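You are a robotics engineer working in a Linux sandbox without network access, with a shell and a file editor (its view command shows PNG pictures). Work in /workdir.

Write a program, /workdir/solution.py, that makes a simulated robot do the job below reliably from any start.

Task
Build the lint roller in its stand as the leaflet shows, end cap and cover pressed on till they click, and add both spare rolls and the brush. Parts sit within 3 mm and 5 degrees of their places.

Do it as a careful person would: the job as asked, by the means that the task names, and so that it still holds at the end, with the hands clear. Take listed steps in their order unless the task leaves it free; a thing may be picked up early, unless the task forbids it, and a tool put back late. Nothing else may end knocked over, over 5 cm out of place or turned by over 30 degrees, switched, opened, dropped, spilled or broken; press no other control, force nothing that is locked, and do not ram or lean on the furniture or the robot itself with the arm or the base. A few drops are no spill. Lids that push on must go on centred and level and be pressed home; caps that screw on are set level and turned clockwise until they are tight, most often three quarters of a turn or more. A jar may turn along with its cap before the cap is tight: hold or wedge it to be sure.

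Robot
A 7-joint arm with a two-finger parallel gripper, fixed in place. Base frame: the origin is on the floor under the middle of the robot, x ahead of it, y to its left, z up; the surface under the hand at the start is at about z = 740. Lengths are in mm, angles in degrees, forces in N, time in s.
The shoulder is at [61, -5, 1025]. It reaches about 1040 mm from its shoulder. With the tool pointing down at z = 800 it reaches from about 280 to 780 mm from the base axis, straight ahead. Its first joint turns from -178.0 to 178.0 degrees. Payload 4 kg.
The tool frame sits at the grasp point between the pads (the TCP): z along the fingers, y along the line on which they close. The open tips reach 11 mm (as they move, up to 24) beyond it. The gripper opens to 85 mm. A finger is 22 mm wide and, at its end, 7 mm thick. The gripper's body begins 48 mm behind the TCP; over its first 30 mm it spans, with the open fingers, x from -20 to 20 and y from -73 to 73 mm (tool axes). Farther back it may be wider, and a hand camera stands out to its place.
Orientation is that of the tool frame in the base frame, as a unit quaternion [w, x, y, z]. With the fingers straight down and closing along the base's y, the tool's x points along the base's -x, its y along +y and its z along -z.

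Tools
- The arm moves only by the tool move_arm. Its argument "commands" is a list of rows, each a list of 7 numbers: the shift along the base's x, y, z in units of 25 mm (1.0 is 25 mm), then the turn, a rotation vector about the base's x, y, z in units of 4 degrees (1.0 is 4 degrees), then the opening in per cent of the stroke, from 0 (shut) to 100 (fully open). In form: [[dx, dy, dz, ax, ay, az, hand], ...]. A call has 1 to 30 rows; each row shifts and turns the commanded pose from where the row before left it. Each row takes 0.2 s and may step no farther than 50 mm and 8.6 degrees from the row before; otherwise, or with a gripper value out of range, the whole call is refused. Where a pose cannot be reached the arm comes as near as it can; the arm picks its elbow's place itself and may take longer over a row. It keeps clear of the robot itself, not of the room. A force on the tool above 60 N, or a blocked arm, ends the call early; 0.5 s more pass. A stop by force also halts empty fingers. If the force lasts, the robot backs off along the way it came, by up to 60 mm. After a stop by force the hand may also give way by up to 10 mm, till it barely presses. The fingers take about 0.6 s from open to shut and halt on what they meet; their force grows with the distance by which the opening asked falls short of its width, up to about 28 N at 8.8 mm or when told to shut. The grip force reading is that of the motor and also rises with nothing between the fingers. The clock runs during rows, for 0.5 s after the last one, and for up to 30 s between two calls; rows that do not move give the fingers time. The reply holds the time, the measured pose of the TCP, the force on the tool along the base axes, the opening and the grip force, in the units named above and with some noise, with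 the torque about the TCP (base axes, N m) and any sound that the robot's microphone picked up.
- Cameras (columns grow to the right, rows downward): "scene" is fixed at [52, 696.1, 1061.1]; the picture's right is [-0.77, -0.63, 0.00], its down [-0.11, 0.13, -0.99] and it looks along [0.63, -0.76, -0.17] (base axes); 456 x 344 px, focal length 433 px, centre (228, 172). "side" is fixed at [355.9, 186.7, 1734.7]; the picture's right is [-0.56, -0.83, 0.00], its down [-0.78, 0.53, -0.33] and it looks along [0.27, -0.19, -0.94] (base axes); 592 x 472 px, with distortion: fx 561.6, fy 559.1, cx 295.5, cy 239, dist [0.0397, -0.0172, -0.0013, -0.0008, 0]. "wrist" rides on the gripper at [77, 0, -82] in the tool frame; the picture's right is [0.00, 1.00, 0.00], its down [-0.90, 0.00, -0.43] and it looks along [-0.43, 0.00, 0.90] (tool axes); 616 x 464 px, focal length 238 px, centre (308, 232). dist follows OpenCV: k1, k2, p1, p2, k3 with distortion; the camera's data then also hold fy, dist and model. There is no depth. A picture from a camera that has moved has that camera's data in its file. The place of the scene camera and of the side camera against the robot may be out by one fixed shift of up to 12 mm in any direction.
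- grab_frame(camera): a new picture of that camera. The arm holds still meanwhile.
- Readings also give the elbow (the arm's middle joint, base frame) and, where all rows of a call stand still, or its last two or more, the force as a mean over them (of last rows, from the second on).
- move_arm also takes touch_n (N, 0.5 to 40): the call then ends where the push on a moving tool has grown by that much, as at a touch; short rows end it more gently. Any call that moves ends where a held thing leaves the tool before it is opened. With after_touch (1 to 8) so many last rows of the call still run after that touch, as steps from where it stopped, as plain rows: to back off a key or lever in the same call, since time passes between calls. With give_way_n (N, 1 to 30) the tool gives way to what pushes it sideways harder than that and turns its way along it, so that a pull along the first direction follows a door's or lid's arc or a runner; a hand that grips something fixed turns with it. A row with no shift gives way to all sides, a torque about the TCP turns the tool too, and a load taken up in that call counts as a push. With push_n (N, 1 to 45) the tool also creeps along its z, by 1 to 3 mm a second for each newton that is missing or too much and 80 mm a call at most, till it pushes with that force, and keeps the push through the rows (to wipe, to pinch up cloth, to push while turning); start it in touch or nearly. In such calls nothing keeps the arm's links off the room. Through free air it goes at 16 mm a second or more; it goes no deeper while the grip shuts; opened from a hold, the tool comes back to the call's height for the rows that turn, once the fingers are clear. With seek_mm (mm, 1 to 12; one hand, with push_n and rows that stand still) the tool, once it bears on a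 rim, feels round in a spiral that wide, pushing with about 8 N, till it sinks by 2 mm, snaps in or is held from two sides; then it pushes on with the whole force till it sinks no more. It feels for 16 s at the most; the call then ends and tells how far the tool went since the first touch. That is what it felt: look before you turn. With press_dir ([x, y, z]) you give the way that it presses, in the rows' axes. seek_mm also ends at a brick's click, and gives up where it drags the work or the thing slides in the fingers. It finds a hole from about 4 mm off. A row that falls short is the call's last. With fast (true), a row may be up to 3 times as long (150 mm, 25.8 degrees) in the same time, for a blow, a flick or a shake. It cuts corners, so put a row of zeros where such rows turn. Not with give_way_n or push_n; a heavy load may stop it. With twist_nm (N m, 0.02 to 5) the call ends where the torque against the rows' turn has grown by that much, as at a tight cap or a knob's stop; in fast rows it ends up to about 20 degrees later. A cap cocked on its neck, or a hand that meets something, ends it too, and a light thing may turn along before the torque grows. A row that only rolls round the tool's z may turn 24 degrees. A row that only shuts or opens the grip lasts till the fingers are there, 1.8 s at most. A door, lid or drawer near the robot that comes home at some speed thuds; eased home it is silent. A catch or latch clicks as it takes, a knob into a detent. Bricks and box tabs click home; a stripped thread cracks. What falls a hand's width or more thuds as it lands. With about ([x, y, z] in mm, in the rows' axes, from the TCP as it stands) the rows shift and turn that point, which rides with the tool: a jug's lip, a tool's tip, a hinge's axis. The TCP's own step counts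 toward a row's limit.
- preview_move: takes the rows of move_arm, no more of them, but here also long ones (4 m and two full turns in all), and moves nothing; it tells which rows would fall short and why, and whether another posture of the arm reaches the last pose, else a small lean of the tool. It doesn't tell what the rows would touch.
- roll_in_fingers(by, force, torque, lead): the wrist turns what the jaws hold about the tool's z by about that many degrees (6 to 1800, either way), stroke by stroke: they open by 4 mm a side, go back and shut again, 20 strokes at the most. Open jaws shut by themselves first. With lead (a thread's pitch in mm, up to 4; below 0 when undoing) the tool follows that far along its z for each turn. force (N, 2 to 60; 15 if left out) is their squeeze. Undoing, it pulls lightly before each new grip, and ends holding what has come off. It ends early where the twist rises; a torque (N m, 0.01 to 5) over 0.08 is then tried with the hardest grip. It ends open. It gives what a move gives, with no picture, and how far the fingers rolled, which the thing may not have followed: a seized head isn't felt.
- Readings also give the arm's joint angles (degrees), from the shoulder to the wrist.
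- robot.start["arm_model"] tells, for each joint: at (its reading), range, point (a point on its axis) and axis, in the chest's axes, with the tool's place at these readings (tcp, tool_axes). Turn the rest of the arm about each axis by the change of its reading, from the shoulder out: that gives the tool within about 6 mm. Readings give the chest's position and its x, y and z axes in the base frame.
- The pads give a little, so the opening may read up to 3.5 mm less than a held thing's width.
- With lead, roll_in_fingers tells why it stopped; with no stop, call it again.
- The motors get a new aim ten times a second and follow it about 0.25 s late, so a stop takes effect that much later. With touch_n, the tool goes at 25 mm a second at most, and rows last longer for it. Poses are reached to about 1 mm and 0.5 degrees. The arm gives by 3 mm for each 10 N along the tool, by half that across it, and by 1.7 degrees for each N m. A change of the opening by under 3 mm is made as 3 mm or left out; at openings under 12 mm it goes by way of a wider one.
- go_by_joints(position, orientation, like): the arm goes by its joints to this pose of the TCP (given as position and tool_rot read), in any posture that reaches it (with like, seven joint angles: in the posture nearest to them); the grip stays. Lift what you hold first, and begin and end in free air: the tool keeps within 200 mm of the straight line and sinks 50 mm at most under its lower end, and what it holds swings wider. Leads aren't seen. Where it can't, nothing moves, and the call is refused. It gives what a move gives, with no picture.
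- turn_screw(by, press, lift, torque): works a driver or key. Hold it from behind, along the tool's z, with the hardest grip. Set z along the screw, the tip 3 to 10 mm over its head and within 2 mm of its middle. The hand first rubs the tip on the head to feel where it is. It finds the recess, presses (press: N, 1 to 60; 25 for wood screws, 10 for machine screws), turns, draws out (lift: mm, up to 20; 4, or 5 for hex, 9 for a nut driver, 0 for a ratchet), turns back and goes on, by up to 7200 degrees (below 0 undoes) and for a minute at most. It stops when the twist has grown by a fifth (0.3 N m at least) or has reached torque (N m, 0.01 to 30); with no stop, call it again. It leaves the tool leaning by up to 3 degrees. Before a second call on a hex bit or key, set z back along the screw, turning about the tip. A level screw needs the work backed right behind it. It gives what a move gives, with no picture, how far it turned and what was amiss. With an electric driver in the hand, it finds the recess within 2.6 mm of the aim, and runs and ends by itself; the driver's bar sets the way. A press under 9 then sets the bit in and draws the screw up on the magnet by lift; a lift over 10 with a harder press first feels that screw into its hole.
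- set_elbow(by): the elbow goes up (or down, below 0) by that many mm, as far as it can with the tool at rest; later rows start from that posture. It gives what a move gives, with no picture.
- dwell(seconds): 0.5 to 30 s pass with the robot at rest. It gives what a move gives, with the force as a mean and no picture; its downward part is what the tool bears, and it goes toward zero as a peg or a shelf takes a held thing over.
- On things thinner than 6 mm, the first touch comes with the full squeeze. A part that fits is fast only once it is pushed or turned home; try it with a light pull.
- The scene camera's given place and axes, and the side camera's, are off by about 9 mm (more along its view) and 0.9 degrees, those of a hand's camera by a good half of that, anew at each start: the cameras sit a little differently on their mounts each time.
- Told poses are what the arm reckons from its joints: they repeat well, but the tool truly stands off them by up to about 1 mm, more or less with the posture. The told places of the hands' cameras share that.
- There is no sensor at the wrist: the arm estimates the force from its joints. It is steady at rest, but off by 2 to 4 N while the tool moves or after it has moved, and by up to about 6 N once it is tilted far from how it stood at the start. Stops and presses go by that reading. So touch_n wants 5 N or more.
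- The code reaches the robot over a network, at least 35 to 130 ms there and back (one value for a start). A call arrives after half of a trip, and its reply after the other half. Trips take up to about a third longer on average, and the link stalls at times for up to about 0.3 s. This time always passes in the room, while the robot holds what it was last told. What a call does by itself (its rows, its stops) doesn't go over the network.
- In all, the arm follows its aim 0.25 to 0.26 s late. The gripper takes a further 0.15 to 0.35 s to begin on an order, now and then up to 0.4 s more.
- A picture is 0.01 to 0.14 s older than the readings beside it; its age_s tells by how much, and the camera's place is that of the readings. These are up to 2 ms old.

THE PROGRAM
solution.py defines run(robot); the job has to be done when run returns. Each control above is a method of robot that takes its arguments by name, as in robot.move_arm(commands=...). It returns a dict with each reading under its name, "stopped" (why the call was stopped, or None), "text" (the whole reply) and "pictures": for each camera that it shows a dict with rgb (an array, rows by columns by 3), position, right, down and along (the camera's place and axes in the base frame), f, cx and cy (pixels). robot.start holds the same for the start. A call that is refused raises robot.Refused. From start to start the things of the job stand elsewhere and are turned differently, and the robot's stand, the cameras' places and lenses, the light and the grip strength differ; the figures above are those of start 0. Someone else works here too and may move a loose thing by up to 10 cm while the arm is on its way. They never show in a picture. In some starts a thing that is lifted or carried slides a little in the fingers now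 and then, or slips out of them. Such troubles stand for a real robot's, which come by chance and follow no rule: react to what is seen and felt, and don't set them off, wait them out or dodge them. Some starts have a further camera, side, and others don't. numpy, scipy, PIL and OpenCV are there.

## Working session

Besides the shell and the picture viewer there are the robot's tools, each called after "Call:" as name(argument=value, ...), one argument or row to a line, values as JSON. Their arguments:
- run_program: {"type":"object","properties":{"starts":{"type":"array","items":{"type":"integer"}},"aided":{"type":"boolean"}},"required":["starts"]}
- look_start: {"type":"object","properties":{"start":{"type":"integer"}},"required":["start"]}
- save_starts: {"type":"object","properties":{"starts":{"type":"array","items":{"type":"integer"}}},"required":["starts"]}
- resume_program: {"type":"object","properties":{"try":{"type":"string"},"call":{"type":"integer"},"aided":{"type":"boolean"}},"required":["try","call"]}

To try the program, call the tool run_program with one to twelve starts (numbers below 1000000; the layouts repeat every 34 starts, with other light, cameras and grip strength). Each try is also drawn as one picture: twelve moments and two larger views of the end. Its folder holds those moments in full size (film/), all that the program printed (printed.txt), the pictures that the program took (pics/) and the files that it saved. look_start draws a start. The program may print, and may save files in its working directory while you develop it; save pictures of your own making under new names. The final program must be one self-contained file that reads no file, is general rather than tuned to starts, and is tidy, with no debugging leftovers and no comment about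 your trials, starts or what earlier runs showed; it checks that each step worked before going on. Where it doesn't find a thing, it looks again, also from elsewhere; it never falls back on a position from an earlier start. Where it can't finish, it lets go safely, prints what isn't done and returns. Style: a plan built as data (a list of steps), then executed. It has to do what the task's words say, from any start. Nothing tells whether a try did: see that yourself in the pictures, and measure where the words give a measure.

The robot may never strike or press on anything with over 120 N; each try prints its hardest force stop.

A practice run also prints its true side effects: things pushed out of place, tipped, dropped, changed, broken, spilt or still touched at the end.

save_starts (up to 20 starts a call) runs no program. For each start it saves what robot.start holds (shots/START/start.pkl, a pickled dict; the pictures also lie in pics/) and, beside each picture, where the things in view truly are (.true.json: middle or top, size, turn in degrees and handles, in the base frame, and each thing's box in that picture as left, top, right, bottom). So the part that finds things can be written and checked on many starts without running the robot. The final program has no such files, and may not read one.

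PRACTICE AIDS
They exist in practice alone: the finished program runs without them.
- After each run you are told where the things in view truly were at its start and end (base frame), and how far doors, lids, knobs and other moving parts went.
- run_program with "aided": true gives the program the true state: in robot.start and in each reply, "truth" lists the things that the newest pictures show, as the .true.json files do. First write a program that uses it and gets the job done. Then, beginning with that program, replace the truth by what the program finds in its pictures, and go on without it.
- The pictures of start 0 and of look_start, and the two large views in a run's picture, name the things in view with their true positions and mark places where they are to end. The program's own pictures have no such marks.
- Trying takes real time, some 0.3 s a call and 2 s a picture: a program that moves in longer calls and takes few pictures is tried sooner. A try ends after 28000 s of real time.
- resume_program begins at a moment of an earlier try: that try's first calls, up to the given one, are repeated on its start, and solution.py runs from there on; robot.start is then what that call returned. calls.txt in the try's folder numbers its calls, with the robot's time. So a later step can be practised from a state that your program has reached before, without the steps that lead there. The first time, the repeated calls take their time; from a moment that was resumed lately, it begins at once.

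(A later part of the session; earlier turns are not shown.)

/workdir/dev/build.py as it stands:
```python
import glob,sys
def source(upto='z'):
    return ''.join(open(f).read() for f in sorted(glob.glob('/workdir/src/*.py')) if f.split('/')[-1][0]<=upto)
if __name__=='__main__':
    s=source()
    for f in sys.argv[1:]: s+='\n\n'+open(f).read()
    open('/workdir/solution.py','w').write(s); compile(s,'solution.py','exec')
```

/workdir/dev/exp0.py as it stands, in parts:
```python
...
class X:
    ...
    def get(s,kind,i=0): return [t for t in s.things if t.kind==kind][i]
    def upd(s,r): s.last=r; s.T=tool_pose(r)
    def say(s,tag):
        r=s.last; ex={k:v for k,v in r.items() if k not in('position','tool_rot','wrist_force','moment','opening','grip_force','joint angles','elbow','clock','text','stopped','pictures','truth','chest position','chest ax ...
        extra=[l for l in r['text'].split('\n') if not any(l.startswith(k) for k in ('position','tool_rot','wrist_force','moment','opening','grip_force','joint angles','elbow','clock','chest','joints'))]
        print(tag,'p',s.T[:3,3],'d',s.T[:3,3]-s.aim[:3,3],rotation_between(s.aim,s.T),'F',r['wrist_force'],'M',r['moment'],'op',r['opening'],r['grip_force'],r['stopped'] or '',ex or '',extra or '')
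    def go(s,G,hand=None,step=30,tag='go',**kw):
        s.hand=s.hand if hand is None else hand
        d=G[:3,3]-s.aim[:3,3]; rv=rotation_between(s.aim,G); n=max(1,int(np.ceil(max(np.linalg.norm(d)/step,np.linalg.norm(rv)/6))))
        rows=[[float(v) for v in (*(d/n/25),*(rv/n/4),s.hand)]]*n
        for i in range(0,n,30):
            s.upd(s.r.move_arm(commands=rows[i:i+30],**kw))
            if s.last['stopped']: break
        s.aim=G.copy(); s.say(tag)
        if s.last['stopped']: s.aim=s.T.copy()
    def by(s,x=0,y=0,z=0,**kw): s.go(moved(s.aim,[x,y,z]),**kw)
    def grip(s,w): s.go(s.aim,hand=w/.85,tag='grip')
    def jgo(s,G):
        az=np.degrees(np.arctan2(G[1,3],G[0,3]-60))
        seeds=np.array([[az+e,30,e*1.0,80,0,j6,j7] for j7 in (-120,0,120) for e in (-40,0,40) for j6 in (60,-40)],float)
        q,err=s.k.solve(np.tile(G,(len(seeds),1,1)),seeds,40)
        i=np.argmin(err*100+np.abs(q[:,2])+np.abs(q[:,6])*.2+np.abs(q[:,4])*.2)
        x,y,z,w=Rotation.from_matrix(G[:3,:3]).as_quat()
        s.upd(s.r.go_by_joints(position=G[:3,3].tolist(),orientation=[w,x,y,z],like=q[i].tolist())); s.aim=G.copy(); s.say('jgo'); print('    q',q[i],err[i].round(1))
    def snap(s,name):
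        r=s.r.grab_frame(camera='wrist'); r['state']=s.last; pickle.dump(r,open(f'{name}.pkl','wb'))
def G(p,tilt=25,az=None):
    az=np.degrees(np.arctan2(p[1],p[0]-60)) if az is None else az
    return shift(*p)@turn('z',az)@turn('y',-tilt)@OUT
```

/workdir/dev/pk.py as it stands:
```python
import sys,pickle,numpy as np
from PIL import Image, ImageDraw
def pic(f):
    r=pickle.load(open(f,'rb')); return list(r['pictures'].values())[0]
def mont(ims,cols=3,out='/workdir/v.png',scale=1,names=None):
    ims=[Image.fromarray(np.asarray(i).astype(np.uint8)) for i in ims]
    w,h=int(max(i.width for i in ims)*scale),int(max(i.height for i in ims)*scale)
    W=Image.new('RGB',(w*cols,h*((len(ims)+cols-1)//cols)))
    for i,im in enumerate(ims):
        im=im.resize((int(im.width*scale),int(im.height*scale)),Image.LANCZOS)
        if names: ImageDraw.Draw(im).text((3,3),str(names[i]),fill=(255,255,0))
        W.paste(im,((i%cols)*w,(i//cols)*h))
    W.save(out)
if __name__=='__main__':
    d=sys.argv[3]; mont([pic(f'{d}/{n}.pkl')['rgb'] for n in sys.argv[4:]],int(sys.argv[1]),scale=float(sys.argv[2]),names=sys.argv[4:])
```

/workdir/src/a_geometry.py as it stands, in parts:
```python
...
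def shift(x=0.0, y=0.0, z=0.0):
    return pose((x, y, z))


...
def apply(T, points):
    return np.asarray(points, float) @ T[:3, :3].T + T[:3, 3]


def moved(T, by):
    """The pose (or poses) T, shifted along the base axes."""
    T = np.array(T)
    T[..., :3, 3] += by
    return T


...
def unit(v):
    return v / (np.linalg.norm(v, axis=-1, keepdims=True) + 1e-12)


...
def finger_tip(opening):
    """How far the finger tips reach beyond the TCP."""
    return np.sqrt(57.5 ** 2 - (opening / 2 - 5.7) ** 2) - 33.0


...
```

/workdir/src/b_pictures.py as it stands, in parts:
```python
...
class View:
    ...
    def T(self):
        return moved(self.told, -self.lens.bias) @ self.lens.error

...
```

Call:
run_program(
  starts=[0],
  aided=true,
)

```text
start 0: the program ran to its end; ended at 55 s after 44 calls; force stops 0; side effects: none; picture: runs/008_start0/film.png
truly, at the start (base frame, mm): roller stand middle [687.0, -50.0, 767.0], turned -80.0 degrees; roller handle middle [661.0, 377.0, 825.0], turned -159.0 degrees; spool middle [567.0, 105.0, 781.0], turned 145.0 degrees; sticky roll middle [571.0, -231.0, 780.0], turned -100.0 degrees; sticky roll middle [591.0, -309.0, 780.0], turned 3.0 degrees; sticky roll middle [576.0, 14.0, 780.0], turned -81.0 degrees; clothes brush middle [566.0, -166.0, 795.0], turned 100.0 degrees; end cap middle [794.0, 70.0, 748.0], turned -30.0 degrees; roller cover middle [642.0, 215.0, 767.0], turned 102.0 degrees
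truly, at the end (base frame, mm): roller stand middle [687.0, -50.0, 767.0], turned -80.0 degrees; roller handle middle [671.0, 43.0, 839.0], turned 173.0 degrees; spool middle [672.0, 43.0, 873.0], turned 138.0 degrees; sticky roll middle [571.0, -231.0, 780.0], turned -100.0 degrees; sticky roll middle [591.0, -309.0, 780.0], turned 3.0 degrees; sticky roll middle [576.0, 14.0, 780.0], turned -81.0 degrees; clothes brush middle [566.0, -166.0, 795.0], turned 100.0 degrees; end cap middle [794.0, 70.0, 748.0], turned -30.0 degrees; roller cover middle [642.0, 215.0, 767.0], turned 102.0 degrees; handle block middle [740.0, 200.0, 755.0], turned -90.0 degrees; leaflet middle [937.0, -24.0, 873.0], turned -91.0 degrees; airer post middle [750.0, 445.0, 847.0], turned -90.0 degrees
3, 0.13] op 11.5 27.6   
go p [672.   42.6 894.8] d [ 0.2 -0.2  0.9] [0.1 0.  0. ] F [-1.4, -0.9, 3.9] M [0.03, 0.05, 0.11] op 11.5 28.0   
grip p [671.3  42.6 893.4] d [-0.5 -0.2 -0.5] [0.1 0.1 0. ] F [-2.1, -1.2, 1.3] M [0.22, -0.08, 0.21] op 40.6 0.0  {'mean force': [-1.86, -0.9, 2.12]} ['mean force: [-1.86, -0.9, 2.12]']
go p [671.3  42.5 993.7] d [-0.5 -0.3 -0.2] [0.1 0.1 0. ] F [-1.2, 0.9, 0.5] M [-0.11, -0.08, -0.11] op 40.6 0.0   
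jgo p [ 566.7  104.8 1040.7] d [ 0.   0.2 -0.4] [-0.2 -0.1 -0.2] F [0.4, -1.3, 2.4] M [0.11, 0.19, -0.02] op 40.6 0.1   
    q [11.3 12.8 -0.2 98.3 -0.1 43.8  0.2] 0.0
grip p [ 566.8  104.7 1040.7] d [ 0.1  0.1 -0.4] [-0.2 -0.1 -0.2] F [0.2, -1.0, 2.2] M [0.1, 0.14, -0.03] op 55.7 0.1  {'mean force': [0.23, -0.9, 2.27]} ['mean force: [0.23, -0.9, 2.27]']
go p [566.5 105.4 806.8] d [-0.2  0.8 -0.3] [-0.2 -0.1 -0.3] F [-1.1, 1.5, 1.4] M [-0.27, 0.12, -0.02] op 55.7 0.1   
grip p [566.7 104.6 807.3] d [0.  0.  0.2] [-0.2 -0.1 -0.3] F [-0.6, 0.6, 1.1] M [-0.02, 0.13, 0.02] op 29.4 27.2  {'mean force': [-0.79, 0.75, 1.14]} ['mean force: [-0.79, 0.75, 1.14]']
go p [ 566.6  104.2 1037.6] d [-0.1 -0.4  0.5] [-0.2 -0.1 -0.2] F [1.3, 0.9, -0.2] M [-0.14, 0.23, -0.06] op 29.4 27.5   
jgo p [ 671.8   42.6 1031.1] d [ 0.2 -0.  -0. ] [-0.1  0.1  0.2] F [-2.2, 0.6, 2.1] M [-0.33, -0.05, -0.11] op 29.4 27.8   
    q [ 3.7 25.6 -0.1 81.5 -0.  47.9  0.2] 0.0
go p [671.8  42.4 996.2] d [ 0.2 -0.2 -0.9] [-0.1  0.3  0.2] F [-2.1, 1.6, 0.8] M [-0.29, -0.15, -0.04] op 29.4 27.5   
go p [672.   42.7 967.3] d [0.4 0.1 0.2] [-0.1  0.3  0.2] F [-1.8, -0.7, 0.5] M [-0.03, -0.11, 0.13] op 29.4 27.4   
go p [672.2  42.9 899.2] d [ 0.6  0.3 22.1] [-0.1  0.3  0.2] F [-1.6, 0.2, 2.6] M [-0.13, 0.08, 0.04] op 29.4 27.9 stopped in row 20: the force on the tool changed by as much as was asked; the commanded pose now lies on the row's line, as far along as the tool got {'stopped in row 20': "the force on the tool changed by as much as was asked; the commanded pose now lies on the row's line, as far along as the tool got"} ["stopped in row 20: the force on the tool changed by as much as was asked; the commanded pose now lies on the row's line, as far along as the tool got"]
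grip p [672.1  42.8 899.2] d [-0.1 -0.1  0. ] [0. 0. 0.] F [-1.8, 0.4, 2.3] M [-0.15, 0.1, 0.05] op 55.7 0.1  {'mean force': [-1.63, 0.35, 2.2]} ['mean force: [-1.63, 0.35, 2.2]']
go p [671.1  42.5 999.2] d [-1.1 -0.4  0. ] [0. 0. 0.] F [-0.6, 1.4, 1.0] M [-0.27, 0.2, -0.2] op 55.7 0.1
```

```bash
cd /workdir && head -22 runs/008_start0/printed.txt | cut -c1-330; python3 dev/pk.py 4 0.75 runs/008_start0 h0 h1 h2 h3 h4 h5 h6 s0 s1 s2 s3 s4 s5 s6
```

```text
[671.6  42.6 741.1]
go p [ 424.7 -177.8 1121.6] d [0.3 0.2 0.3] [ 0.  -0.1  0. ] F [-1.8, -0.2, 0.6] M [0.1, -0.21, 0.0] op 85.1 0.1   
jgo p [ 660.8  376.1 1041. ] d [-0.5 -0.3 -0.1] [ 0.   0.  -0.1] F [-2.3, -0.8, 0.5] M [0.09, -0.21, -0.03] op 85.1 0.1   
    q [32.1 39.1  0.4 56.2 -0.4 59.6  0.4] 0.0
grip p [ 660.8  376.  1041.3] d [-0.5 -0.4  0.2] [ 0.   0.  -0.1] F [-2.4, -1.0, 0.4] M [0.14, -0.25, -0.05] op 40.0 0.1  {'mean force': [-2.29, -0.95, 0.38]} ['mean force: [-2.29, -0.95, 0.38]']
go p [661.8 376.8 881.1] d [ 0.5  0.4 -0. ] [ 0.2 -0.1 -0.1] F [-0.7, -0.2, 2.0] M [-0.11, 0.03, -0.03] op 40.0 0.1   
grip p [661.6 376.6 881. ] d [ 0.3  0.2 -0.1] [ 0.1  0.  -0.2] F [-0.4, 1.3, 0.7] M [-0.25, 0.03, -0.07] op 11.5 28.0  {'mean force': [-0.32, 1.4, 0.63]} ['mean force: [-0.32, 1.4, 0.63]']
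go p [ 660.5  376.1 1000.7] d [-0.8 -0.3 -0.4] [ 0.   0.1 -0.1] F [-1.8, 2.3, -0.2] M [-0.32, -0.15, -0.15] op 11.5 27.5   
jgo p [ 671.2   42.1 1000.7] d [-0.4 -0.5 -0.4] [ 0.  -0.1  0.1] F [-1.5, 0.0, 1.2] M [-0.05, 0.01, -0.09] op 11.5 27.9   
    q [ 3.7 27.  -0.1 85.1  0.  42.9  0.1] 0.0
go p [672.1  42.8 931.1] d [ 0.5  0.2 -0. ] [ 0.  -0.1  0.2] F [-1.4, 0.6, 2.0] M [-0.09, 0.11, 0.1] op 11.5 27.2   
go p [671.8  42.8 911.4] d [0.2 0.2 0.3] [ 0.  -0.1  0.1] F [-0.1, 0.4, 1.4] M [-0.07, 0.27, 0.01] op 11.5 27.5   
go p [671.8  42.8 894.9] d [ 0.2  0.2 23.8] [ 0.  -0.1  0.1] F [-0.5, 0.5, 2.3] M [-0.11, 0.17, 0.11] op 11.5 28.1 stopped in row 11: the force on the tool changed by as much as was asked; the commanded pose now lies on the row's line, as far along as the tool got {'stopped in row 11': "the force on the tool changed by as much a
go p [671.9  42.8 894.9] d [0.1 0.  0. ] [0. 0. 0.] F [-0.8, 0.7, 2.5] M [-0.14, 0.16, 0.09] op 11.5 27.4  {'mean force': [-0.74, 0.62, 2.52]} ['mean force: [-0.74, 0.62, 2.52]']
go p [671.4  42.4 895.5] d [-0.4 -0.4 -0.4] [0. 0. 0.] F [-0.4, 0.9, 1.5] M [-0.19, 0.15, 0.02] op 11.5 27.8   
go p [671.6  42.4 896.6] d [-0.2 -0.4 -0.3] [0. 0. 0.] F [-0.5, 1.4, 0.3] M [-0.19, -0.01, -0.17] op 11.5 27.9   
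go p [671.8  42.6 894.8] d [ 0.  -0.2 -0.1] [0. 0. 0.] F [-1.0, -0.8, 2.3] M [0.01, 0.06, 0.11] op 11.5 27.3   
go p [671.9  42.6 894.8] d [ 0.1 -0.2  1.9] [0.1 0.1 0. ] F [-1.8, -1.1, 5.0] M [0.05, 0.13, 0.11] op 11.5 27.9   
go p [672.   42.6 894.8] d [ 0.2 -0.2  3.9] [0.1 0.1 0. ] F [-2.7, -1.0, 7.9] M [0.01, 0.23, 0.13] op 11.5 27.6   
go p [672.   42.6 894.8] d [ 0.2 -0.2  0.9] [0.1 0.  0. ] F [-1.4, -0.9, 3.9] M [0.03, 0.05, 0.11] op 11.5 28.0   
grip p [671.3  42.6 893.4] d [-0.5 -0.2 -0.5] [0.1 0.1 0. ] F [-2.1, -1.2, 1.3] M [0.22, -0.08, 0.21] op 40.6 0.0  {'mean force': [-1.86, -0.9, 2.12]} ['mean force: [-1.86, -0.9, 2.12]']
go p [671.3  42.5 993.7] d [-0.5 -0.3 -0.2] [0.1 0.1 0. ] F [-1.2, 0.9, 0.5] M [-0.11, -0.08, -0.11] op 40.6 0.0   
```

View /workdir/v.png

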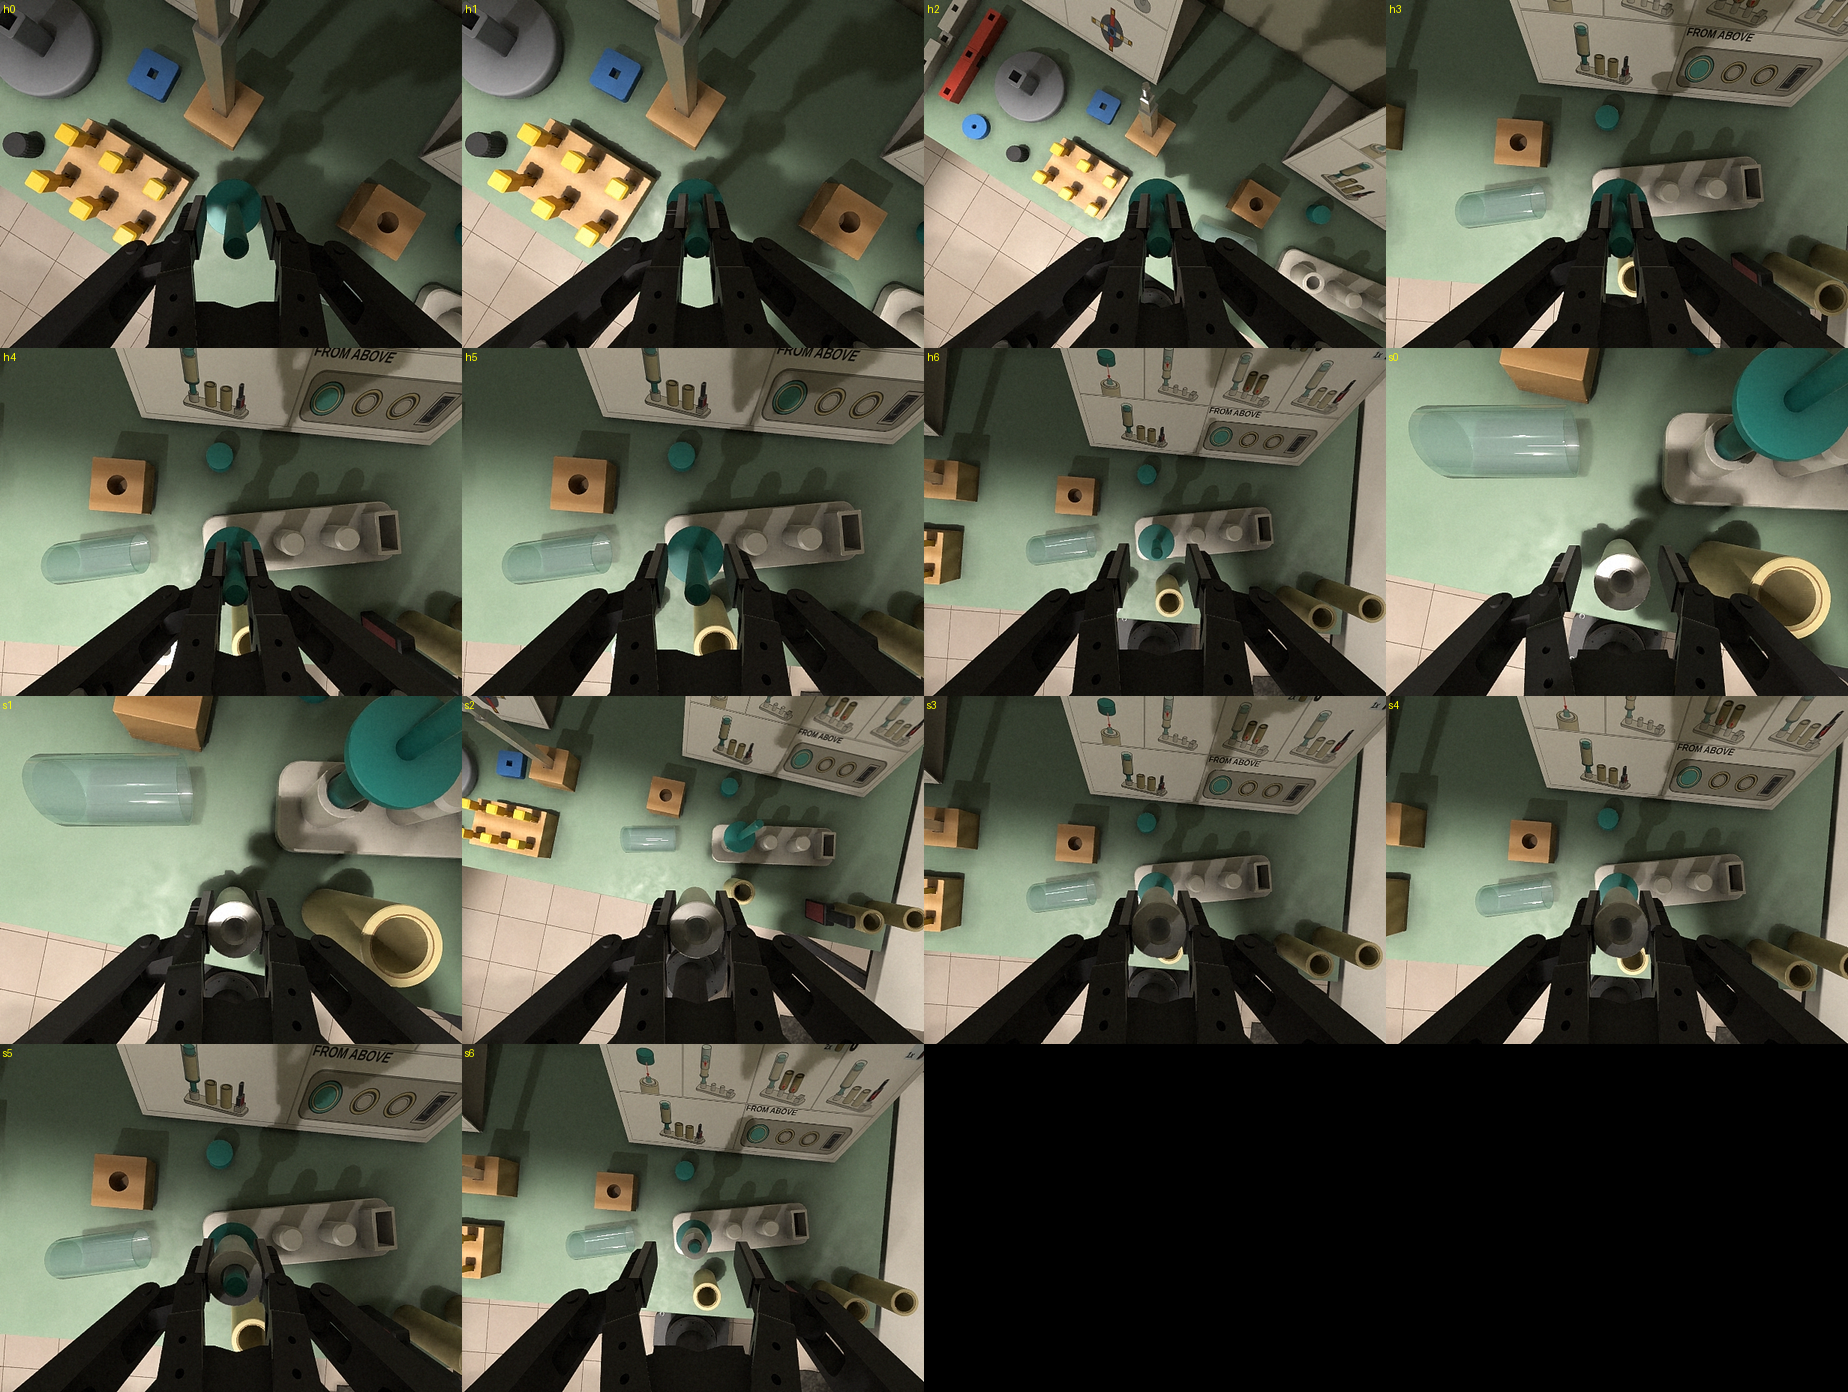

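```bash
cd /workdir && python3 - <<'EOF'
s=open('dev/exp0.py').read()
s=s.replace("'F',r['wrist_force'],'M',r['moment'],'op',r['opening'],r['grip_force'],r['stopped'] or '',ex or '',extra or '')","'F',r['wrist_force'],'M',r['moment'],'op',r['opening'],r['grip_force'],(r['stopped'] or '')[:60],[e for e in extra if not e.startswith(('stopped in','mean f'))] or '',[k for k in ex if not k.startswith(('stopped in','mean f'))] or '')")
s=s.replace("""        s.aim=G.copy(); s.say(tag)
        if s.last['stopped']: s.aim=s.T.copy()""","""        a0=s.aim; s.aim=G.copy(); s.say(tag)
        if s.last['stopped']: u=unit(d); s.aim=moved(G,u*((s.T[:3,3]-G[:3,3])@u))""")
open('dev/exp0.py','w').write(s)
EOF
cat > dev/e1.py <<'EOF'
def run(robot):
    a=X(robot,0); st=a.get('stand'); sock=apply(st.T,[-95,0,0]); print(sock)
    h=a.get('roll',2); p=h.T[:3,3]; print(p)
    a.jgo(G(p+[0,0,260])); a.grip(70); a.go(G(p+[0,0,68])); a.snap('r0'); a.grip(44); a.grip(40); a.grip(0); a.snap('r1'); a.by(z=220); a.snap('r2')
    a.jgo(G(sock+[0,0,290])); a.go(G(sock+[0,0,68+190])); a.snap('r3')
    a.go(G(sock+[0,0,68+160]),step=2,touch_n=6); a.snap('r4'); a.go(G(sock+[0,0,68+80]),step=4,touch_n=6); a.snap('r5'); a.grip(70); a.by(z=100); a.snap('r6')
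    h=a.get('cap'); p=h.T[:3,3]
    dep=shift(z=-(finger_tip(38)-7))
    a.jgo(G(p+[-80,0,230])); a.grip(60); a.go(G(p+[0,0,10])@shift(z=-100)); a.snap('c0');a.go(G(p+[0,0,10])@dep); a.grip(0); a.snap('c1'); a.go(a.aim@shift(z=-100)); a.by(z=140); a.snap('c2')
    a.jgo(G(sock+[0,0,230])@dep); a.go(G(sock+[0,0,200])@dep); a.snap('c3')
    a.go(G(sock+[0,0,170])@dep,step=2,touch_n=6); a.snap('c4')
    for i in range(10): a.by(z=-2)
    a.snap('c5')
EOF
python3 dev/build.py dev/exp0.py dev/e1.py
```

```text
(no output)
```

Call:
resume_program(
  try="008_start0",
  call=44,
  aided=true,
)

```text
start 0: the program ran to its end; ended at 100 s after 46 calls; force stops 1, the hardest at 76 N; side effects: lr handle is still touched; picture: runs/009_start0/film.png
truly, at the start (base frame, mm): roller stand middle [687.0, -50.0, 767.0], turned -80.0 degrees; roller handle middle [661.0, 377.0, 825.0], turned -159.0 degrees; spool middle [567.0, 105.0, 781.0], turned 145.0 degrees; sticky roll middle [571.0, -231.0, 780.0], turned -100.0 degrees; sticky roll middle [591.0, -309.0, 780.0], turned 3.0 degrees; sticky roll middle [576.0, 14.0, 780.0], turned -81.0 degrees; clothes brush middle [566.0, -166.0, 795.0], turned 100.0 degrees; end cap middle [794.0, 70.0, 748.0], turned -30.0 degrees; roller cover middle [642.0, 215.0, 767.0], turned 102.0 degrees
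truly, at the end (base frame, mm): roller stand middle [693.0, -48.0, 767.0], turned -83.0 degrees; roller handle middle [683.0, 47.0, 839.0], turned 167.0 degrees; spool middle [685.0, 47.0, 873.0], turned 133.0 degrees; sticky roll middle [571.0, -231.0, 780.0], turned -100.0 degrees; sticky roll middle [591.0, -309.0, 780.0], turned 3.0 degrees; sticky roll middle [685.0, 48.0, 872.0], turned -77.0 degrees; clothes brush middle [566.0, -166.0, 795.0], turned 100.0 degrees; end cap middle [794.0, 70.0, 748.0], turned -30.0 degrees; roller cover middle [642.0, 215.0, 767.0], turned 102.0 degrees; handle block middle [740.0, 200.0, 755.0], turned -90.0 degrees; leaflet middle [937.0, -24.0, 873.0], turned -91.0 degrees; airer post middle [750.0, 445.0, 847.0], turned -90.0 degrees; sock peg middle [633.0, 453.0, 779.0], turned -90.0 degrees; sock peg middle [577.0, 453.0, 779.0], turned -90.0 degrees; post block middle [750.0, 445.0, 760.0], turned -90.0 degrees
] [-0.9 -3.2 -0.1] F [-0.1, 0.3, -0.2] M [-0.1, 0.01, -0.13] op 0.0 21.3  ['stops so far: 1, the hardest at 76 N'] ['stops so far']
jgo p [664.4  42.2 985.9] d [-0.5  0.1  0.3] [-0.  -0.3 -0.1] F [-2.5, 1.4, 0.6] M [-0.21, -0.21, -0.12] op 0.0 21.3  ['stops so far: 1, the hardest at 76 N'] ['stops so far']
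    q [ 3.7 27.  -0.2 88.2  0.  39.8  0.1] 0.0
go p [664.6  42.2 956.5] d [-0.3  0.1  0.9] [ 0.1 -0.2 -0.1] F [-2.3, -0.7, 2.6] M [0.15, 0.05, -0.03] op 0.0 21.0  ['stops so far: 1, the hardest at 76 N'] ['stops so far']
go p [665.6  41.8 945. ] d [ 0.7 -0.3 19.4] [ 0.1 -0.2 -0.1] F [-1.4, 0.0, 2.3] M [-0.07, 0.11, -0.03] op 0.0 20.7 stopped in row 10: the force on the tool changed by as much  ['stops so far: 1, the hardest at 76 N'] ['stops so far']
go p [664.7  42.3 944.7] d [-0.2  0.2  1.7] [ 0.1 -0.4 -0.1] F [0.5, 1.4, 4.8] M [-0.14, 0.32, -0.08] op 0.0 21.2  ['stops so far: 1, the hardest at 76 N'] ['stops so far']
go p [665.9  42.2 944.9] d [1.  0.1 3.9] [ 0.1 -0.5 -0.1] F [-1.8, 1.8, 6.0] M [-0.35, -0.12, -0.2] op 0.0 21.5  ['stops so far: 1, the hardest at 76 N'] ['stops so far']
go p [665.9  42.2 944.8] d [1.  0.1 5.8] [-0.  -0.8 -0.1] F [-2.9, 1.8, 9.5] M [-0.34, -0.28, -0.22] op 0.0 21.3  ['stops so far: 1, the hardest at 76 N'] ['stops so far']
go p [666.2  42.2 944.8] d [1.3 0.1 7.8] [-0.  -1.  -0.1] F [-2.1, 1.1, 11.1] M [-0.24, -0.2, -0.17] op 0.0 21.2  ['stops so far: 1, the hardest at 76 N'] ['stops so far']
go p [666.8  42.5 944.6] d [1.9 0.4 9.6] [ 0.2 -1.3 -0.1] F [-3.0, 0.7, 14.1] M [-0.13, -0.22, -0.09] op 0.0 21.4  ['stops so far: 1, the hardest at 76 N'] ['stops so far']
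go p [666.9  42.4 944.5] d [ 2.   0.3 11.5] [ 0.2 -1.4 -0.1] F [-2.9, 1.1, 15.8] M [-0.12, -0.19, -0.15] op 0.0 22.1  ['stops so far: 1, the hardest at 76 N'] ['stops so far']
go p [667.5  42.7 944.4] d [ 2.6  0.6 13.4] [ 0.2 -1.6 -0.1] F [-4.0, 1.2, 18.7] M [-0.22, -0.25, -0.16] op 0.0 21.3  ['stops so far: 1, the hardest at 76 N'] ['stops so far']
go p [667.7  42.6 944.3] d [ 2.8  0.5 15.3] [ 0.3 -1.7  0.1] F [-4.3, 0.5, 22.2] M [-0.15, -0.19, -0.04] op 0.0 21.2  ['stops so far: 1, the hardest at 76 N'] ['stops so far']
go p [668.2  42.6 944.3] d [ 3.3  0.5 17.3] [ 0.3 -1.9  0.1] F [-4.9, 0.1, 24.3] M [-0.07, -0.22, 0.0] op 0.0 21.5  ['stops so far: 1, the hardest at 76 N'] ['stops so far']
go p [668.6  42.9 944.3] d [ 3.7  0.8 19.3] [ 0.4 -2.2  0.1] F [-4.8, -1.8, 26.7] M [0.1, -0.23, 0.06] op 0.0 21.9  ['stops so far: 1, the hardest at 76 N'] ['stops so far']
```

```bash
cd /workdir && head -28 runs/009_start0/printed.txt | cut -c1-260; python3 dev/pk.py 4 0.75 runs/009_start0 r0 r1 r2 r3 r4 r5 r6 c0 c1 c2 c3 c4
```

```text
[671.6  42.6 741.1]
[575.8  13.3 741.1]
jgo p [ 575.7   13.  1001.7] d [-0.1 -0.3  0.6] [-0.1 -0.1  0.2] F [-2.2, 2.6, 1.4] M [-0.4, 0.02, -0.27] op 55.7 0.0   
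    q [  1.2  15.   -0.  103.4  -0.1  36.6   0.3] 0.0
grip p [ 575.7   13.4 1000.7] d [-0.1  0.1 -0.4] [-0.  -0.1 -0.2] F [-0.9, 1.0, 2.8] M [-0.13, 0.13, -0.12] op 70.4 0.1   
go p [575.4  12.8 808.9] d [-0.4 -0.5 -0.2] [-0.  -0.1 -0.2] F [-1.0, -0.2, -0.4] M [0.0, 0.04, 0.1] op 70.4 0.0   
grip p [575.7  13.1 809.3] d [-0.1 -0.2  0.2] [ 0.1  0.  -0.2] F [-1.0, -0.7, -0.7] M [0.12, -0.01, 0.14] op 44.8 0.7   
grip p [575.6  12.9 809.5] d [-0.2 -0.4  0.4] [ 0.1  0.  -0.2] F [-1.0, -0.3, 0.6] M [0.06, 0.06, 0.11] op 42.9 6.6   
grip p [575.4  12.9 809.8] d [-0.4 -0.4  0.7] [ 0.1  0.  -0.2] F [-1.0, 0.0, 0.0] M [0.01, 0.01, 0.08] op 40.6 26.7   
go p [ 575.4   13.  1029.6] d [-0.4 -0.3  0.5] [-0.   0.  -0.2] F [-2.0, 1.0, 0.1] M [-0.23, -0.11, -0.18] op 40.6 26.2   
jgo p [ 672.1   42.8 1031.2] d [0.5 0.2 0.1] [ 0.2  0.1 -0.3] F [-1.3, 0.5, 1.0] M [-0.19, 0.04, -0.08] op 40.6 26.2   
    q [ 3.7 25.6 -0.1 81.5 -0.  47.9  0.2] 0.0
go p [671.9  42.5 998.7] d [ 0.3 -0.1 -0.4] [ 0.2  0.1 -0.3] F [-2.1, -0.2, 1.2] M [-0.02, -0.12, 0.16] op 40.6 26.1   
go p [671.8  42.2 984. ] d [ 0.2 -0.4 14.9] [ 0.3 -0.5 -0.3] F [-0.4, -0.2, 1.2] M [-0.02, 0.22, -0.02] op 40.6 26.3 stopped in row 12: the force on the tool changed by as much   
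go p [671.8  42.6 983.8] d [ 0.2 -0.  94.7] [-0.1 -0.5  0.2] F [0.1, 0.6, 1.7] M [-0.09, 0.18, -0.15] op 40.6 26.3 stopped in row 3: the force on the tool changed by as much a  
grip p [671.7  42.7 983.8] d [0.1 0.1 0. ] [-0.1  0.1  0.2] F [1.1, -0.9, 1.5] M [0.11, 0.25, 0.09] op 70.4 0.2   
go p [ 671.5   42.  1083.6] d [-0.1 -0.6 -0.2] [-0.1  0.1  0.2] F [-1.7, 0.8, -0.8] M [-0.16, -0.18, -0.24] op 70.4 0.1   
jgo p [713.7  70.  970.4] d [-0.5  0.5 -0.7] [-0.3  0.1 -0.1] F [-1.2, -0.8, 0.3] M [0.1, -0.1, 0.13] op 70.4 0.0   
    q [ 5.9 34.3  0.  78.4 -0.1 42.4  0.2] 0.0
grip p [713.9  69.7 971.7] d [-0.3  0.2  0.6] [-0.3  0.  -0.1] F [-1.0, -2.1, -0.6] M [0.24, -0.05, 0.2] op 60.5 0.1   
go p [753.4  66.3 867.3] d [ 1.3  0.8 25.6] [-0.7  1.3 -0.4] F [-7.2, 1.0, 32.3] M [-0.71, 2.02, -0.31] op 60.5 0.2   
go p [812.4  77.  861.5] d [24.9  8.2 95.9] [-1.9 -1.2 -0.3] F [0.9, -1.3, 1.2] M [-0.04, 0.25, -0.03] op 60.5 0.0 stopped in row 3: the force on the tool passed its limit at  ['stops so far: 1, the hardest at 76 N'] ['stops so far']
grip p [813.9  79.2 866.5] d [58.5 13.4 31.9] [-0.9 -3.3 -0.1] F [1.3, 0.8, 0.7] M [-0.13, 0.32, -0.17] op 0.0 20.9  ['stops so far: 1, the hardest at 76 N'] ['stops so far']
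go p [772.5  75.4 957.2] d [59.1 13.6 32. ] [-0.9 -3.3 -0.1] F [-0.3, 0.0, 0.7] M [-0.06, 0.23, 0.03] op 0.0 21.2  ['stops so far: 1, the hardest at 76 N'] ['stops so far']
go p [ 771.7   74.8 1097.2] d [58.3 13.  32. ] [-0.9 -3.2 -0.1] F [-0.1, 0.3, -0.2] M [-0.1, 0.01, -0.13] op 0.0 21.3  ['stops so far: 1, the hardest at 76 N'] ['stops so far']
jgo p [664.4  42.2 985.9] d [-0.5  0.1  0.3] [-0.  -0.3 -0.1] F [-2.5, 1.4, 0.6] M [-0.21, -0.21, -0.12] op 0.0 21.3  ['stops so far: 1, the hardest at 76 N'] ['stops so far']
    q [ 3.7 27.  -0.2 88.2  0.  39.8  0.1] 0.0
go p [664.6  42.2 956.5] d [-0.3  0.1  0.9] [ 0.1 -0.2 -0.1] F [-2.3, -0.7, 2.6] M [0.15, 0.05, -0.03] op 0.0 21.0  ['stops so far: 1, the hardest at 76 N'] ['stops so far']
```

View /workdir/v.png

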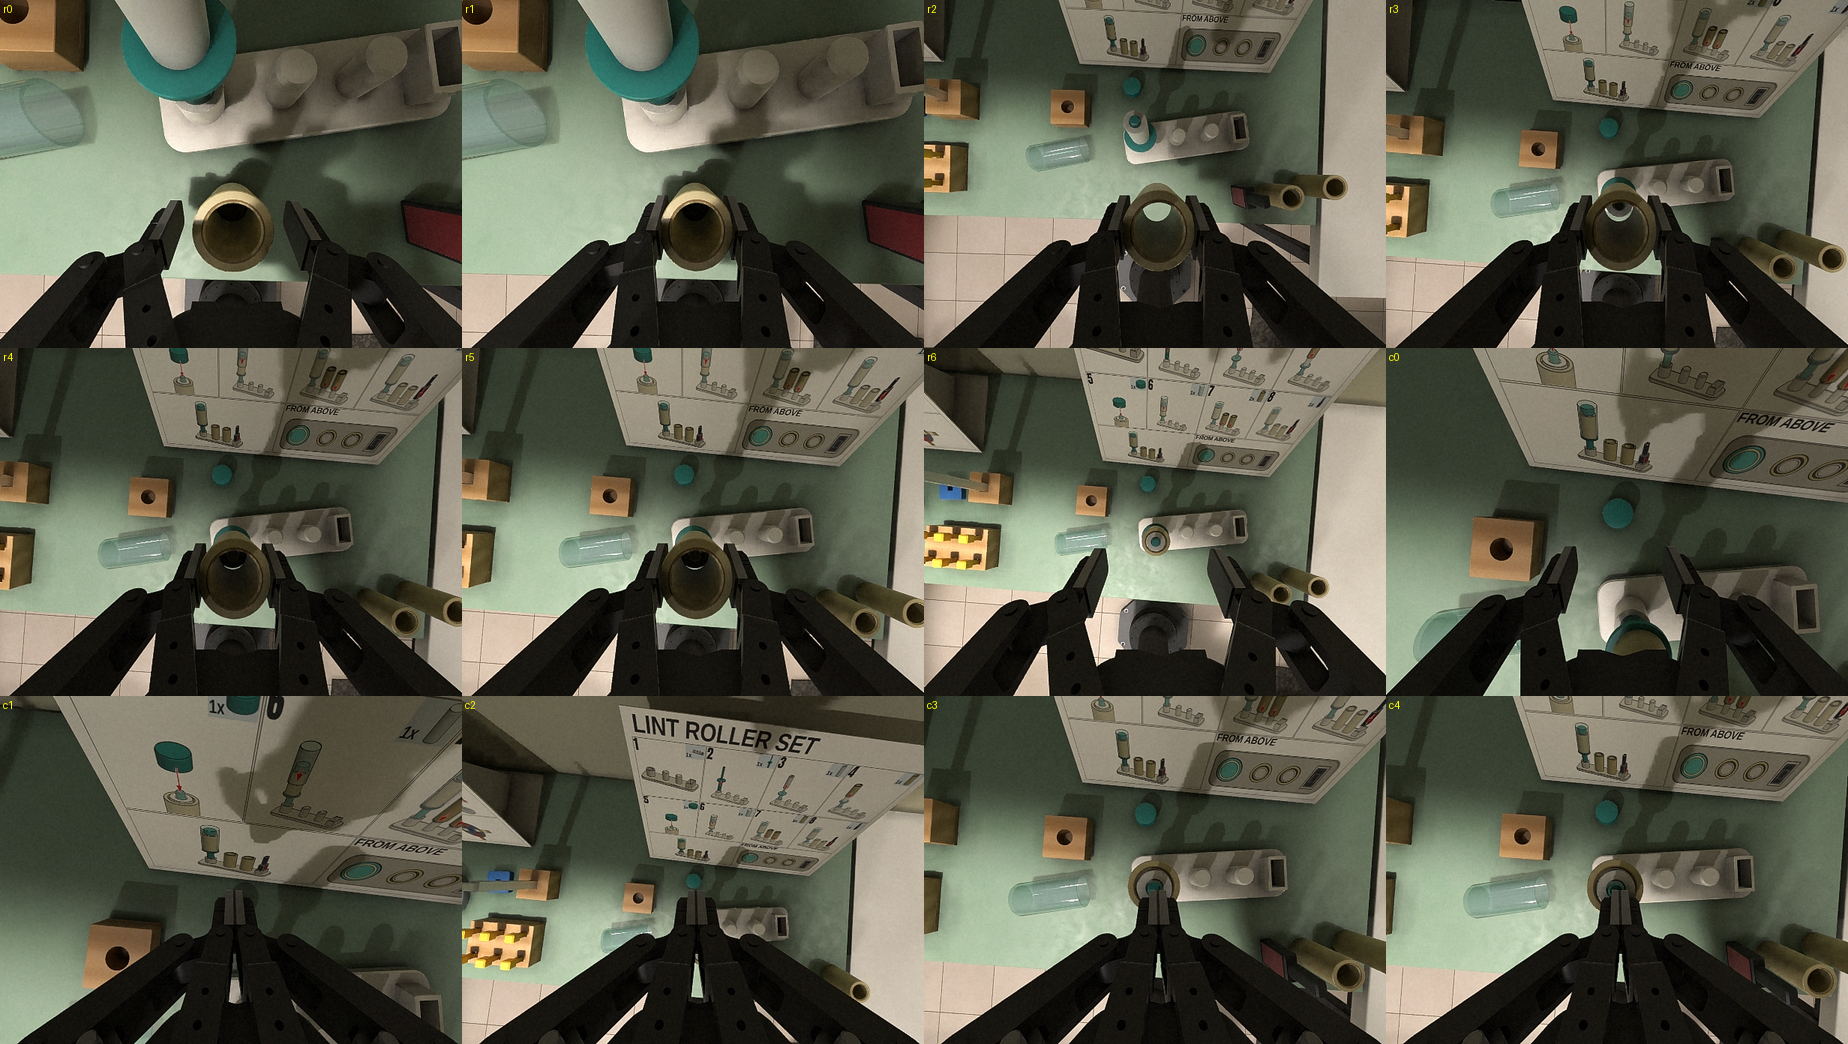

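```bash
cd /workdir && cat > dev/e1.py <<'EOF'
def run(robot):
    a=X(robot,0); st=a.get('stand'); sock=apply(st.T,[-95,0,0]); print(sock)
    h=a.get('roll',2); p=h.T[:3,3]; print(p)
    a.jgo(G(p+[0,0,260])); a.grip(70); a.go(G(p+[0,0,68])); a.grip(38); a.by(z=220); a.snap('r2')
    a.jgo(G(sock+[0,0,290])); a.go(G(sock+[0,0,68+190])); a.snap('r3')
    a.go(G(sock+[0,0,68+160]),step=2,touch_n=6); a.snap('r4')
    if a.last['stopped']:
        a.upd(robot.move_arm(commands=[[0,0,0,0,0,0,a.hand]]*3,push_n=8,seek_mm=4,press_dir=[0,0,-1])); a.say('seek'); a.aim=a.T.copy()
    a.go(moved(a.aim,[0,0,741+68+80-a.aim[2,3]]),step=4,touch_n=8); a.snap('r5'); a.grip(70); a.by(z=100); a.snap('r6')
    h=a.get('cap'); p=h.T[:3,3]
    dep=shift(z=-(finger_tip(38)-7))
    g=G(p+[0,0,10],25,-55)
    a.jgo(g@shift(z=-260)); a.grip(60); a.go(g@shift(z=-100),touch_n=8); a.snap('c0');a.go(g@dep,touch_n=8); a.grip(0); a.snap('c1'); a.go(a.aim@shift(z=-260)); a.snap('c2')
    a.jgo(G(sock+[0,0,230])@dep); a.go(G(sock+[0,0,200])@dep); a.snap('c3')
    a.go(G(sock+[0,0,170])@dep,step=2,touch_n=6); a.snap('c4')
    for i in range(10): a.by(z=-3)
    a.snap('c5')
EOF
sed -i "s/('stopped in','mean f')/('stopped in','mean f','stops so')/g" dev/exp0.py; python3 dev/build.py dev/exp0.py dev/e1.py
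```

```text
(no output)
```

Call:
resume_program(
  try="008_start0",
  call=44,
  aided=true,
)

```text
start 0: the program ran to its end; ended at 124 s after 42 calls; force stops 0; side effects: lr roll2 is still touched; lr cap is still touched; picture: runs/010_start0/film.png
truly, at the start (base frame, mm): roller stand middle [687.0, -50.0, 767.0], turned -80.0 degrees; roller handle middle [661.0, 377.0, 825.0], turned -159.0 degrees; spool middle [567.0, 105.0, 781.0], turned 145.0 degrees; sticky roll middle [571.0, -231.0, 780.0], turned -100.0 degrees; sticky roll middle [591.0, -309.0, 780.0], turned 3.0 degrees; sticky roll middle [576.0, 14.0, 780.0], turned -81.0 degrees; clothes brush middle [566.0, -166.0, 795.0], turned 100.0 degrees; end cap middle [794.0, 70.0, 748.0], turned -30.0 degrees; roller cover middle [642.0, 215.0, 767.0], turned 102.0 degrees
truly, at the end (base frame, mm): roller stand middle [687.0, -50.0, 767.0], turned -80.0 degrees; roller handle middle [674.0, 43.0, 839.0], turned 174.0 degrees; spool middle [675.0, 43.0, 873.0], turned 138.0 degrees; sticky roll middle [571.0, -231.0, 780.0], turned -100.0 degrees; sticky roll middle [591.0, -309.0, 780.0], turned 3.0 degrees; sticky roll middle [675.0, 43.0, 870.0], turned -72.0 degrees; clothes brush middle [566.0, -166.0, 795.0], turned 100.0 degrees; end cap middle [677.0, 43.0, 923.0], turned 27.0 degrees; roller cover middle [642.0, 215.0, 767.0], turned 102.0 degrees; handle block middle [740.0, 200.0, 755.0], turned -90.0 degrees; leaflet middle [937.0, -24.0, 873.0], turned -91.0 degrees; airer post middle [750.0, 445.0, 847.0], turned -90.0 degrees; sock peg middle [633.0, 453.0, 779.0], turned -90.0 degrees; post block middle [750.0, 445.0, 760.0], turned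 -90.0 degrees; sock peg middle [577.0, 453.0, 779.0], turned -90.0 degrees
-2.0, 1.9, 1.9] M [-0.32, -0.13, -0.21] op 70.1 0.1   
jgo p [731.2 159.6 986.3] d [ 0.1  0.1 -0.5] [-0.1  0.  -0.2] F [-0.7, -1.7, -1.5] M [0.21, -0.16, 0.05] op 70.1 0.0   
    q [ 23.8  53.7  -0.6  37.6  25.2  84.3 -80.7] 0.0
grip p [731.1 159.5 986.4] d [-0.   0.  -0.4] [-0.1  0.  -0.2] F [-0.8, -1.8, -1.5] M [0.2, -0.15, 0.06] op 60.2 0.1   
go p [770.4 103.9 841.4] d [ 0.5 -0.2 -0.3] [-0.1  0.  -0.2] F [-0.1, -0.8, 0.9] M [0.24, 0.06, 0.05] op 60.2 0.0   
go p [790.3  75.4 764.8] d [-0.   0.4 -0.8] [-0.1  0.  -0.2] F [-1.1, 0.1, 1.9] M [0.12, -0.03, 0.0] op 60.2 0.0   
grip p [790.3  75.3 765.9] d [-0.   0.3  0.3] [ 0.  -0.  -0.2] F [-0.6, -1.4, 1.0] M [0.33, 0.09, 0.02] op 37.8 28.4   
go p [ 727.2  165.5 1000.5] d [-0.1  0.5 -0.7] [ 0.  -0.  -0.1] F [0.6, -0.8, -0.2] M [0.17, 0.29, -0.03] op 37.8 28.1   
jgo p [665.1  42.7 985.3] d [ 0.2  0.6 -0.3] [ 0.1 -0.1  0. ] F [0.6, 0.9, 0.2] M [-0.17, 0.29, -0.06] op 37.8 27.2   
    q [ 3.7 27.  -0.2 88.2  0.  39.8  0.1] 0.0
go p [664.6  42.  955.4] d [-0.3 -0.1 -0.2] [ 0.1 -0.1  0. ] F [-0.3, 0.4, 1.9] M [-0.09, 0.31, -0.03] op 37.8 27.5   
go p [665.7  42.1 942.3] d [ 0.8 -0.  16.7] [ 0.1 -0.1  0. ] F [-1.0, 2.0, 3.4] M [-0.25, 0.24, -0.11] op 37.8 27.8 stopped in row 10: the force on the tool changed by as much   
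go p [665.5  42.2 942.2] d [0.6 0.1 2.9] [ 0.1 -0.3 -0.1] F [-0.9, 0.3, 5.5] M [-0.18, 0.19, 0.02] op 37.8 28.1   
go p [666.1  42.  942. ] d [ 1.2 -0.1  5.7] [ 0.1 -0.4 -0.1] F [-1.5, 0.7, 10.2] M [-0.17, 0.22, 0.03] op 37.8 27.7   
go p [666.5  42.4 941.8] d [1.6 0.3 8.5] [ 0.2 -0.8  0. ] F [-2.3, 1.2, 13.9] M [-0.21, 0.17, -0.06] op 37.8 28.1   
go p [667.   42.  941.8] d [ 2.1 -0.1 11.5] [ 0.2 -1.1  0. ] F [-3.0, 0.5, 17.2] M [-0.11, -0.06, -0.01] op 37.8 28.3   
go p [668.3  42.5 941.4] d [ 3.4  0.4 14.1] [ 0.1 -1.4  0. ] F [-1.1, 2.2, 18.9] M [-0.48, 0.14, -0.16] op 37.8 28.0   
go p [668.7  42.4 941.2] d [ 3.8  0.3 16.9] [ 0.1 -1.6  0. ] F [-2.7, 2.1, 21.1] M [-0.4, 0.05, -0.11] op 37.8 27.6   
go p [669.3  42.1 939.5] d [ 4.4 -0.  18.2] [ 0. -2. -0.] F [-2.5, 1.9, 23.0] M [-0.51, -0.12, -0.2] op 37.8 27.7  ['heard: snap'] ['heard']
go p [669.8  41.6 939.1] d [ 4.9 -0.5 20.8] [ 0.  -2.1 -0. ] F [-1.4, 1.1, 23.3] M [-0.55, -0.09, -0.24] op 37.8 27.2   
go p [669.9  42.4 933.3] d [ 5.   0.3 18. ] [ 0.3 -1.9  0.1] F [-0.7, 1.3, 22.9] M [-0.19, -0.11, -0.11] op 37.8 28.0   
go p [670.5  42.5 933.2] d [ 5.6  0.4 20.9] [ 0.3 -1.8  0.1] F [-2.8, 1.8, 27.1] M [-0.24, 0.0, -0.2] op 37.8 27.2
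```

```bash
cd /workdir && head -19 runs/010_start0/printed.txt | cut -c1-460; python3 dev/pk.py 4 0.75 runs/010_start0 r3 r4 r6 c0 c1 c3 c4 c5
```

```text
[671.6  42.6 741.1]
[575.8  13.3 741.1]
jgo p [ 575.7   13.  1001.5] d [-0.1 -0.3  0.4] [-0.   0.   0.3] F [-1.7, 2.0, 1.2] M [-0.29, 0.12, -0.21] op 55.7 0.1   
    q [  1.2  15.   -0.  103.4  -0.1  36.6   0.3] 0.0
grip p [ 575.8   13.1 1001.4] d [-0.  -0.2  0.3] [-0.   0.   0.3] F [-1.5, 2.0, 1.4] M [-0.35, 0.16, -0.27] op 70.4 0.1   
go p [575.9  13.6 809. ] d [ 0.1  0.3 -0.1] [-0.1  0.2  0.1] F [-0.9, -0.6, -0.1] M [0.06, 0.05, 0.11] op 70.4 0.0   
grip p [575.7  13.7 809.4] d [-0.1  0.4  0.3] [-0.1  0.2  0.1] F [-0.7, -0.9, 0.6] M [0.1, 0.17, 0.14] op 41.9 10.2   
go p [ 575.8   13.4 1029.4] d [-0.   0.1  0.3] [-0.   0.2  0.3] F [-0.5, 0.2, 1.0] M [-0.14, 0.05, -0.02] op 41.9 10.1   
jgo p [ 671.3   42.2 1030.1] d [-0.3 -0.4 -1. ] [-0.1 -0.1 -0.1] F [-1.8, -0.1, 0.7] M [-0.06, 0.01, -0.02] op 41.9 9.7   
    q [ 3.7 25.6 -0.1 81.5 -0.  47.9  0.2] 0.0
go p [671.4  42.4 998.5] d [-0.2 -0.2 -0.6] [-0.  -0.2 -0.1] F [-0.3, 0.7, 0.5] M [-0.28, 0.09, -0.02] op 41.9 10.3   
go p [671.6  42.7 982.9] d [ 0.   0.1 13.8] [-0.  -0.2 -0.1] F [-0.5, 0.1, 1.6] M [-0.08, 0.07, 0.05] op 41.9 9.8 stopped in row 11: the force on the tool changed by as much   
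seek p [674.5  41.7 903. ] d [  2.9  -0.9 -79.9] [-0.   0.2 -0.1] F [0.0, -0.2, 2.6] M [0.06, 0.25, 0.18] op 41.3 8.3  ['the tool went since the first touch: [1.9, -0.9, -79.6]'] ['the tool went since the first touch']
go p [675.5  41.5 897.5] d [ 1.  -0.2  8.5] [ 0.2 -0.5 -0.1] F [1.4, 0.7, 0.9] M [-0.2, 0.44, -0.15] op 41.3 8.5 stopped in row 4: the force on the tool changed by as much a  
grip p [674.6  40.9 897.6] d [ 0.1 -0.8  0.1] [ 0.2 -0.5 -0.1] F [0.4, 0.1, 0.2] M [-0.09, 0.27, -0.03] op 70.1 0.0   
go p [673.4  41.7 997.2] d [-1.1  0.  -0.3] [ 0.1 -0.4 -0.1] F [-2.0, 1.9, 1.9] M [-0.32, -0.13, -0.21] op 70.1 0.1   
jgo p [731.2 159.6 986.3] d [ 0.1  0.1 -0.5] [-0.1  0.  -0.2] F [-0.7, -1.7, -1.5] M [0.21, -0.16, 0.05] op 70.1 0.0   
    q [ 23.8  53.7  -0.6  37.6  25.2  84.3 -80.7] 0.0
grip p [731.1 159.5 986.4] d [-0.   0.  -0.4] [-0.1  0.  -0.2] F [-0.8, -1.8, -1.5] M [0.2, -0.15, 0.06] op 60.2 0.1   
```

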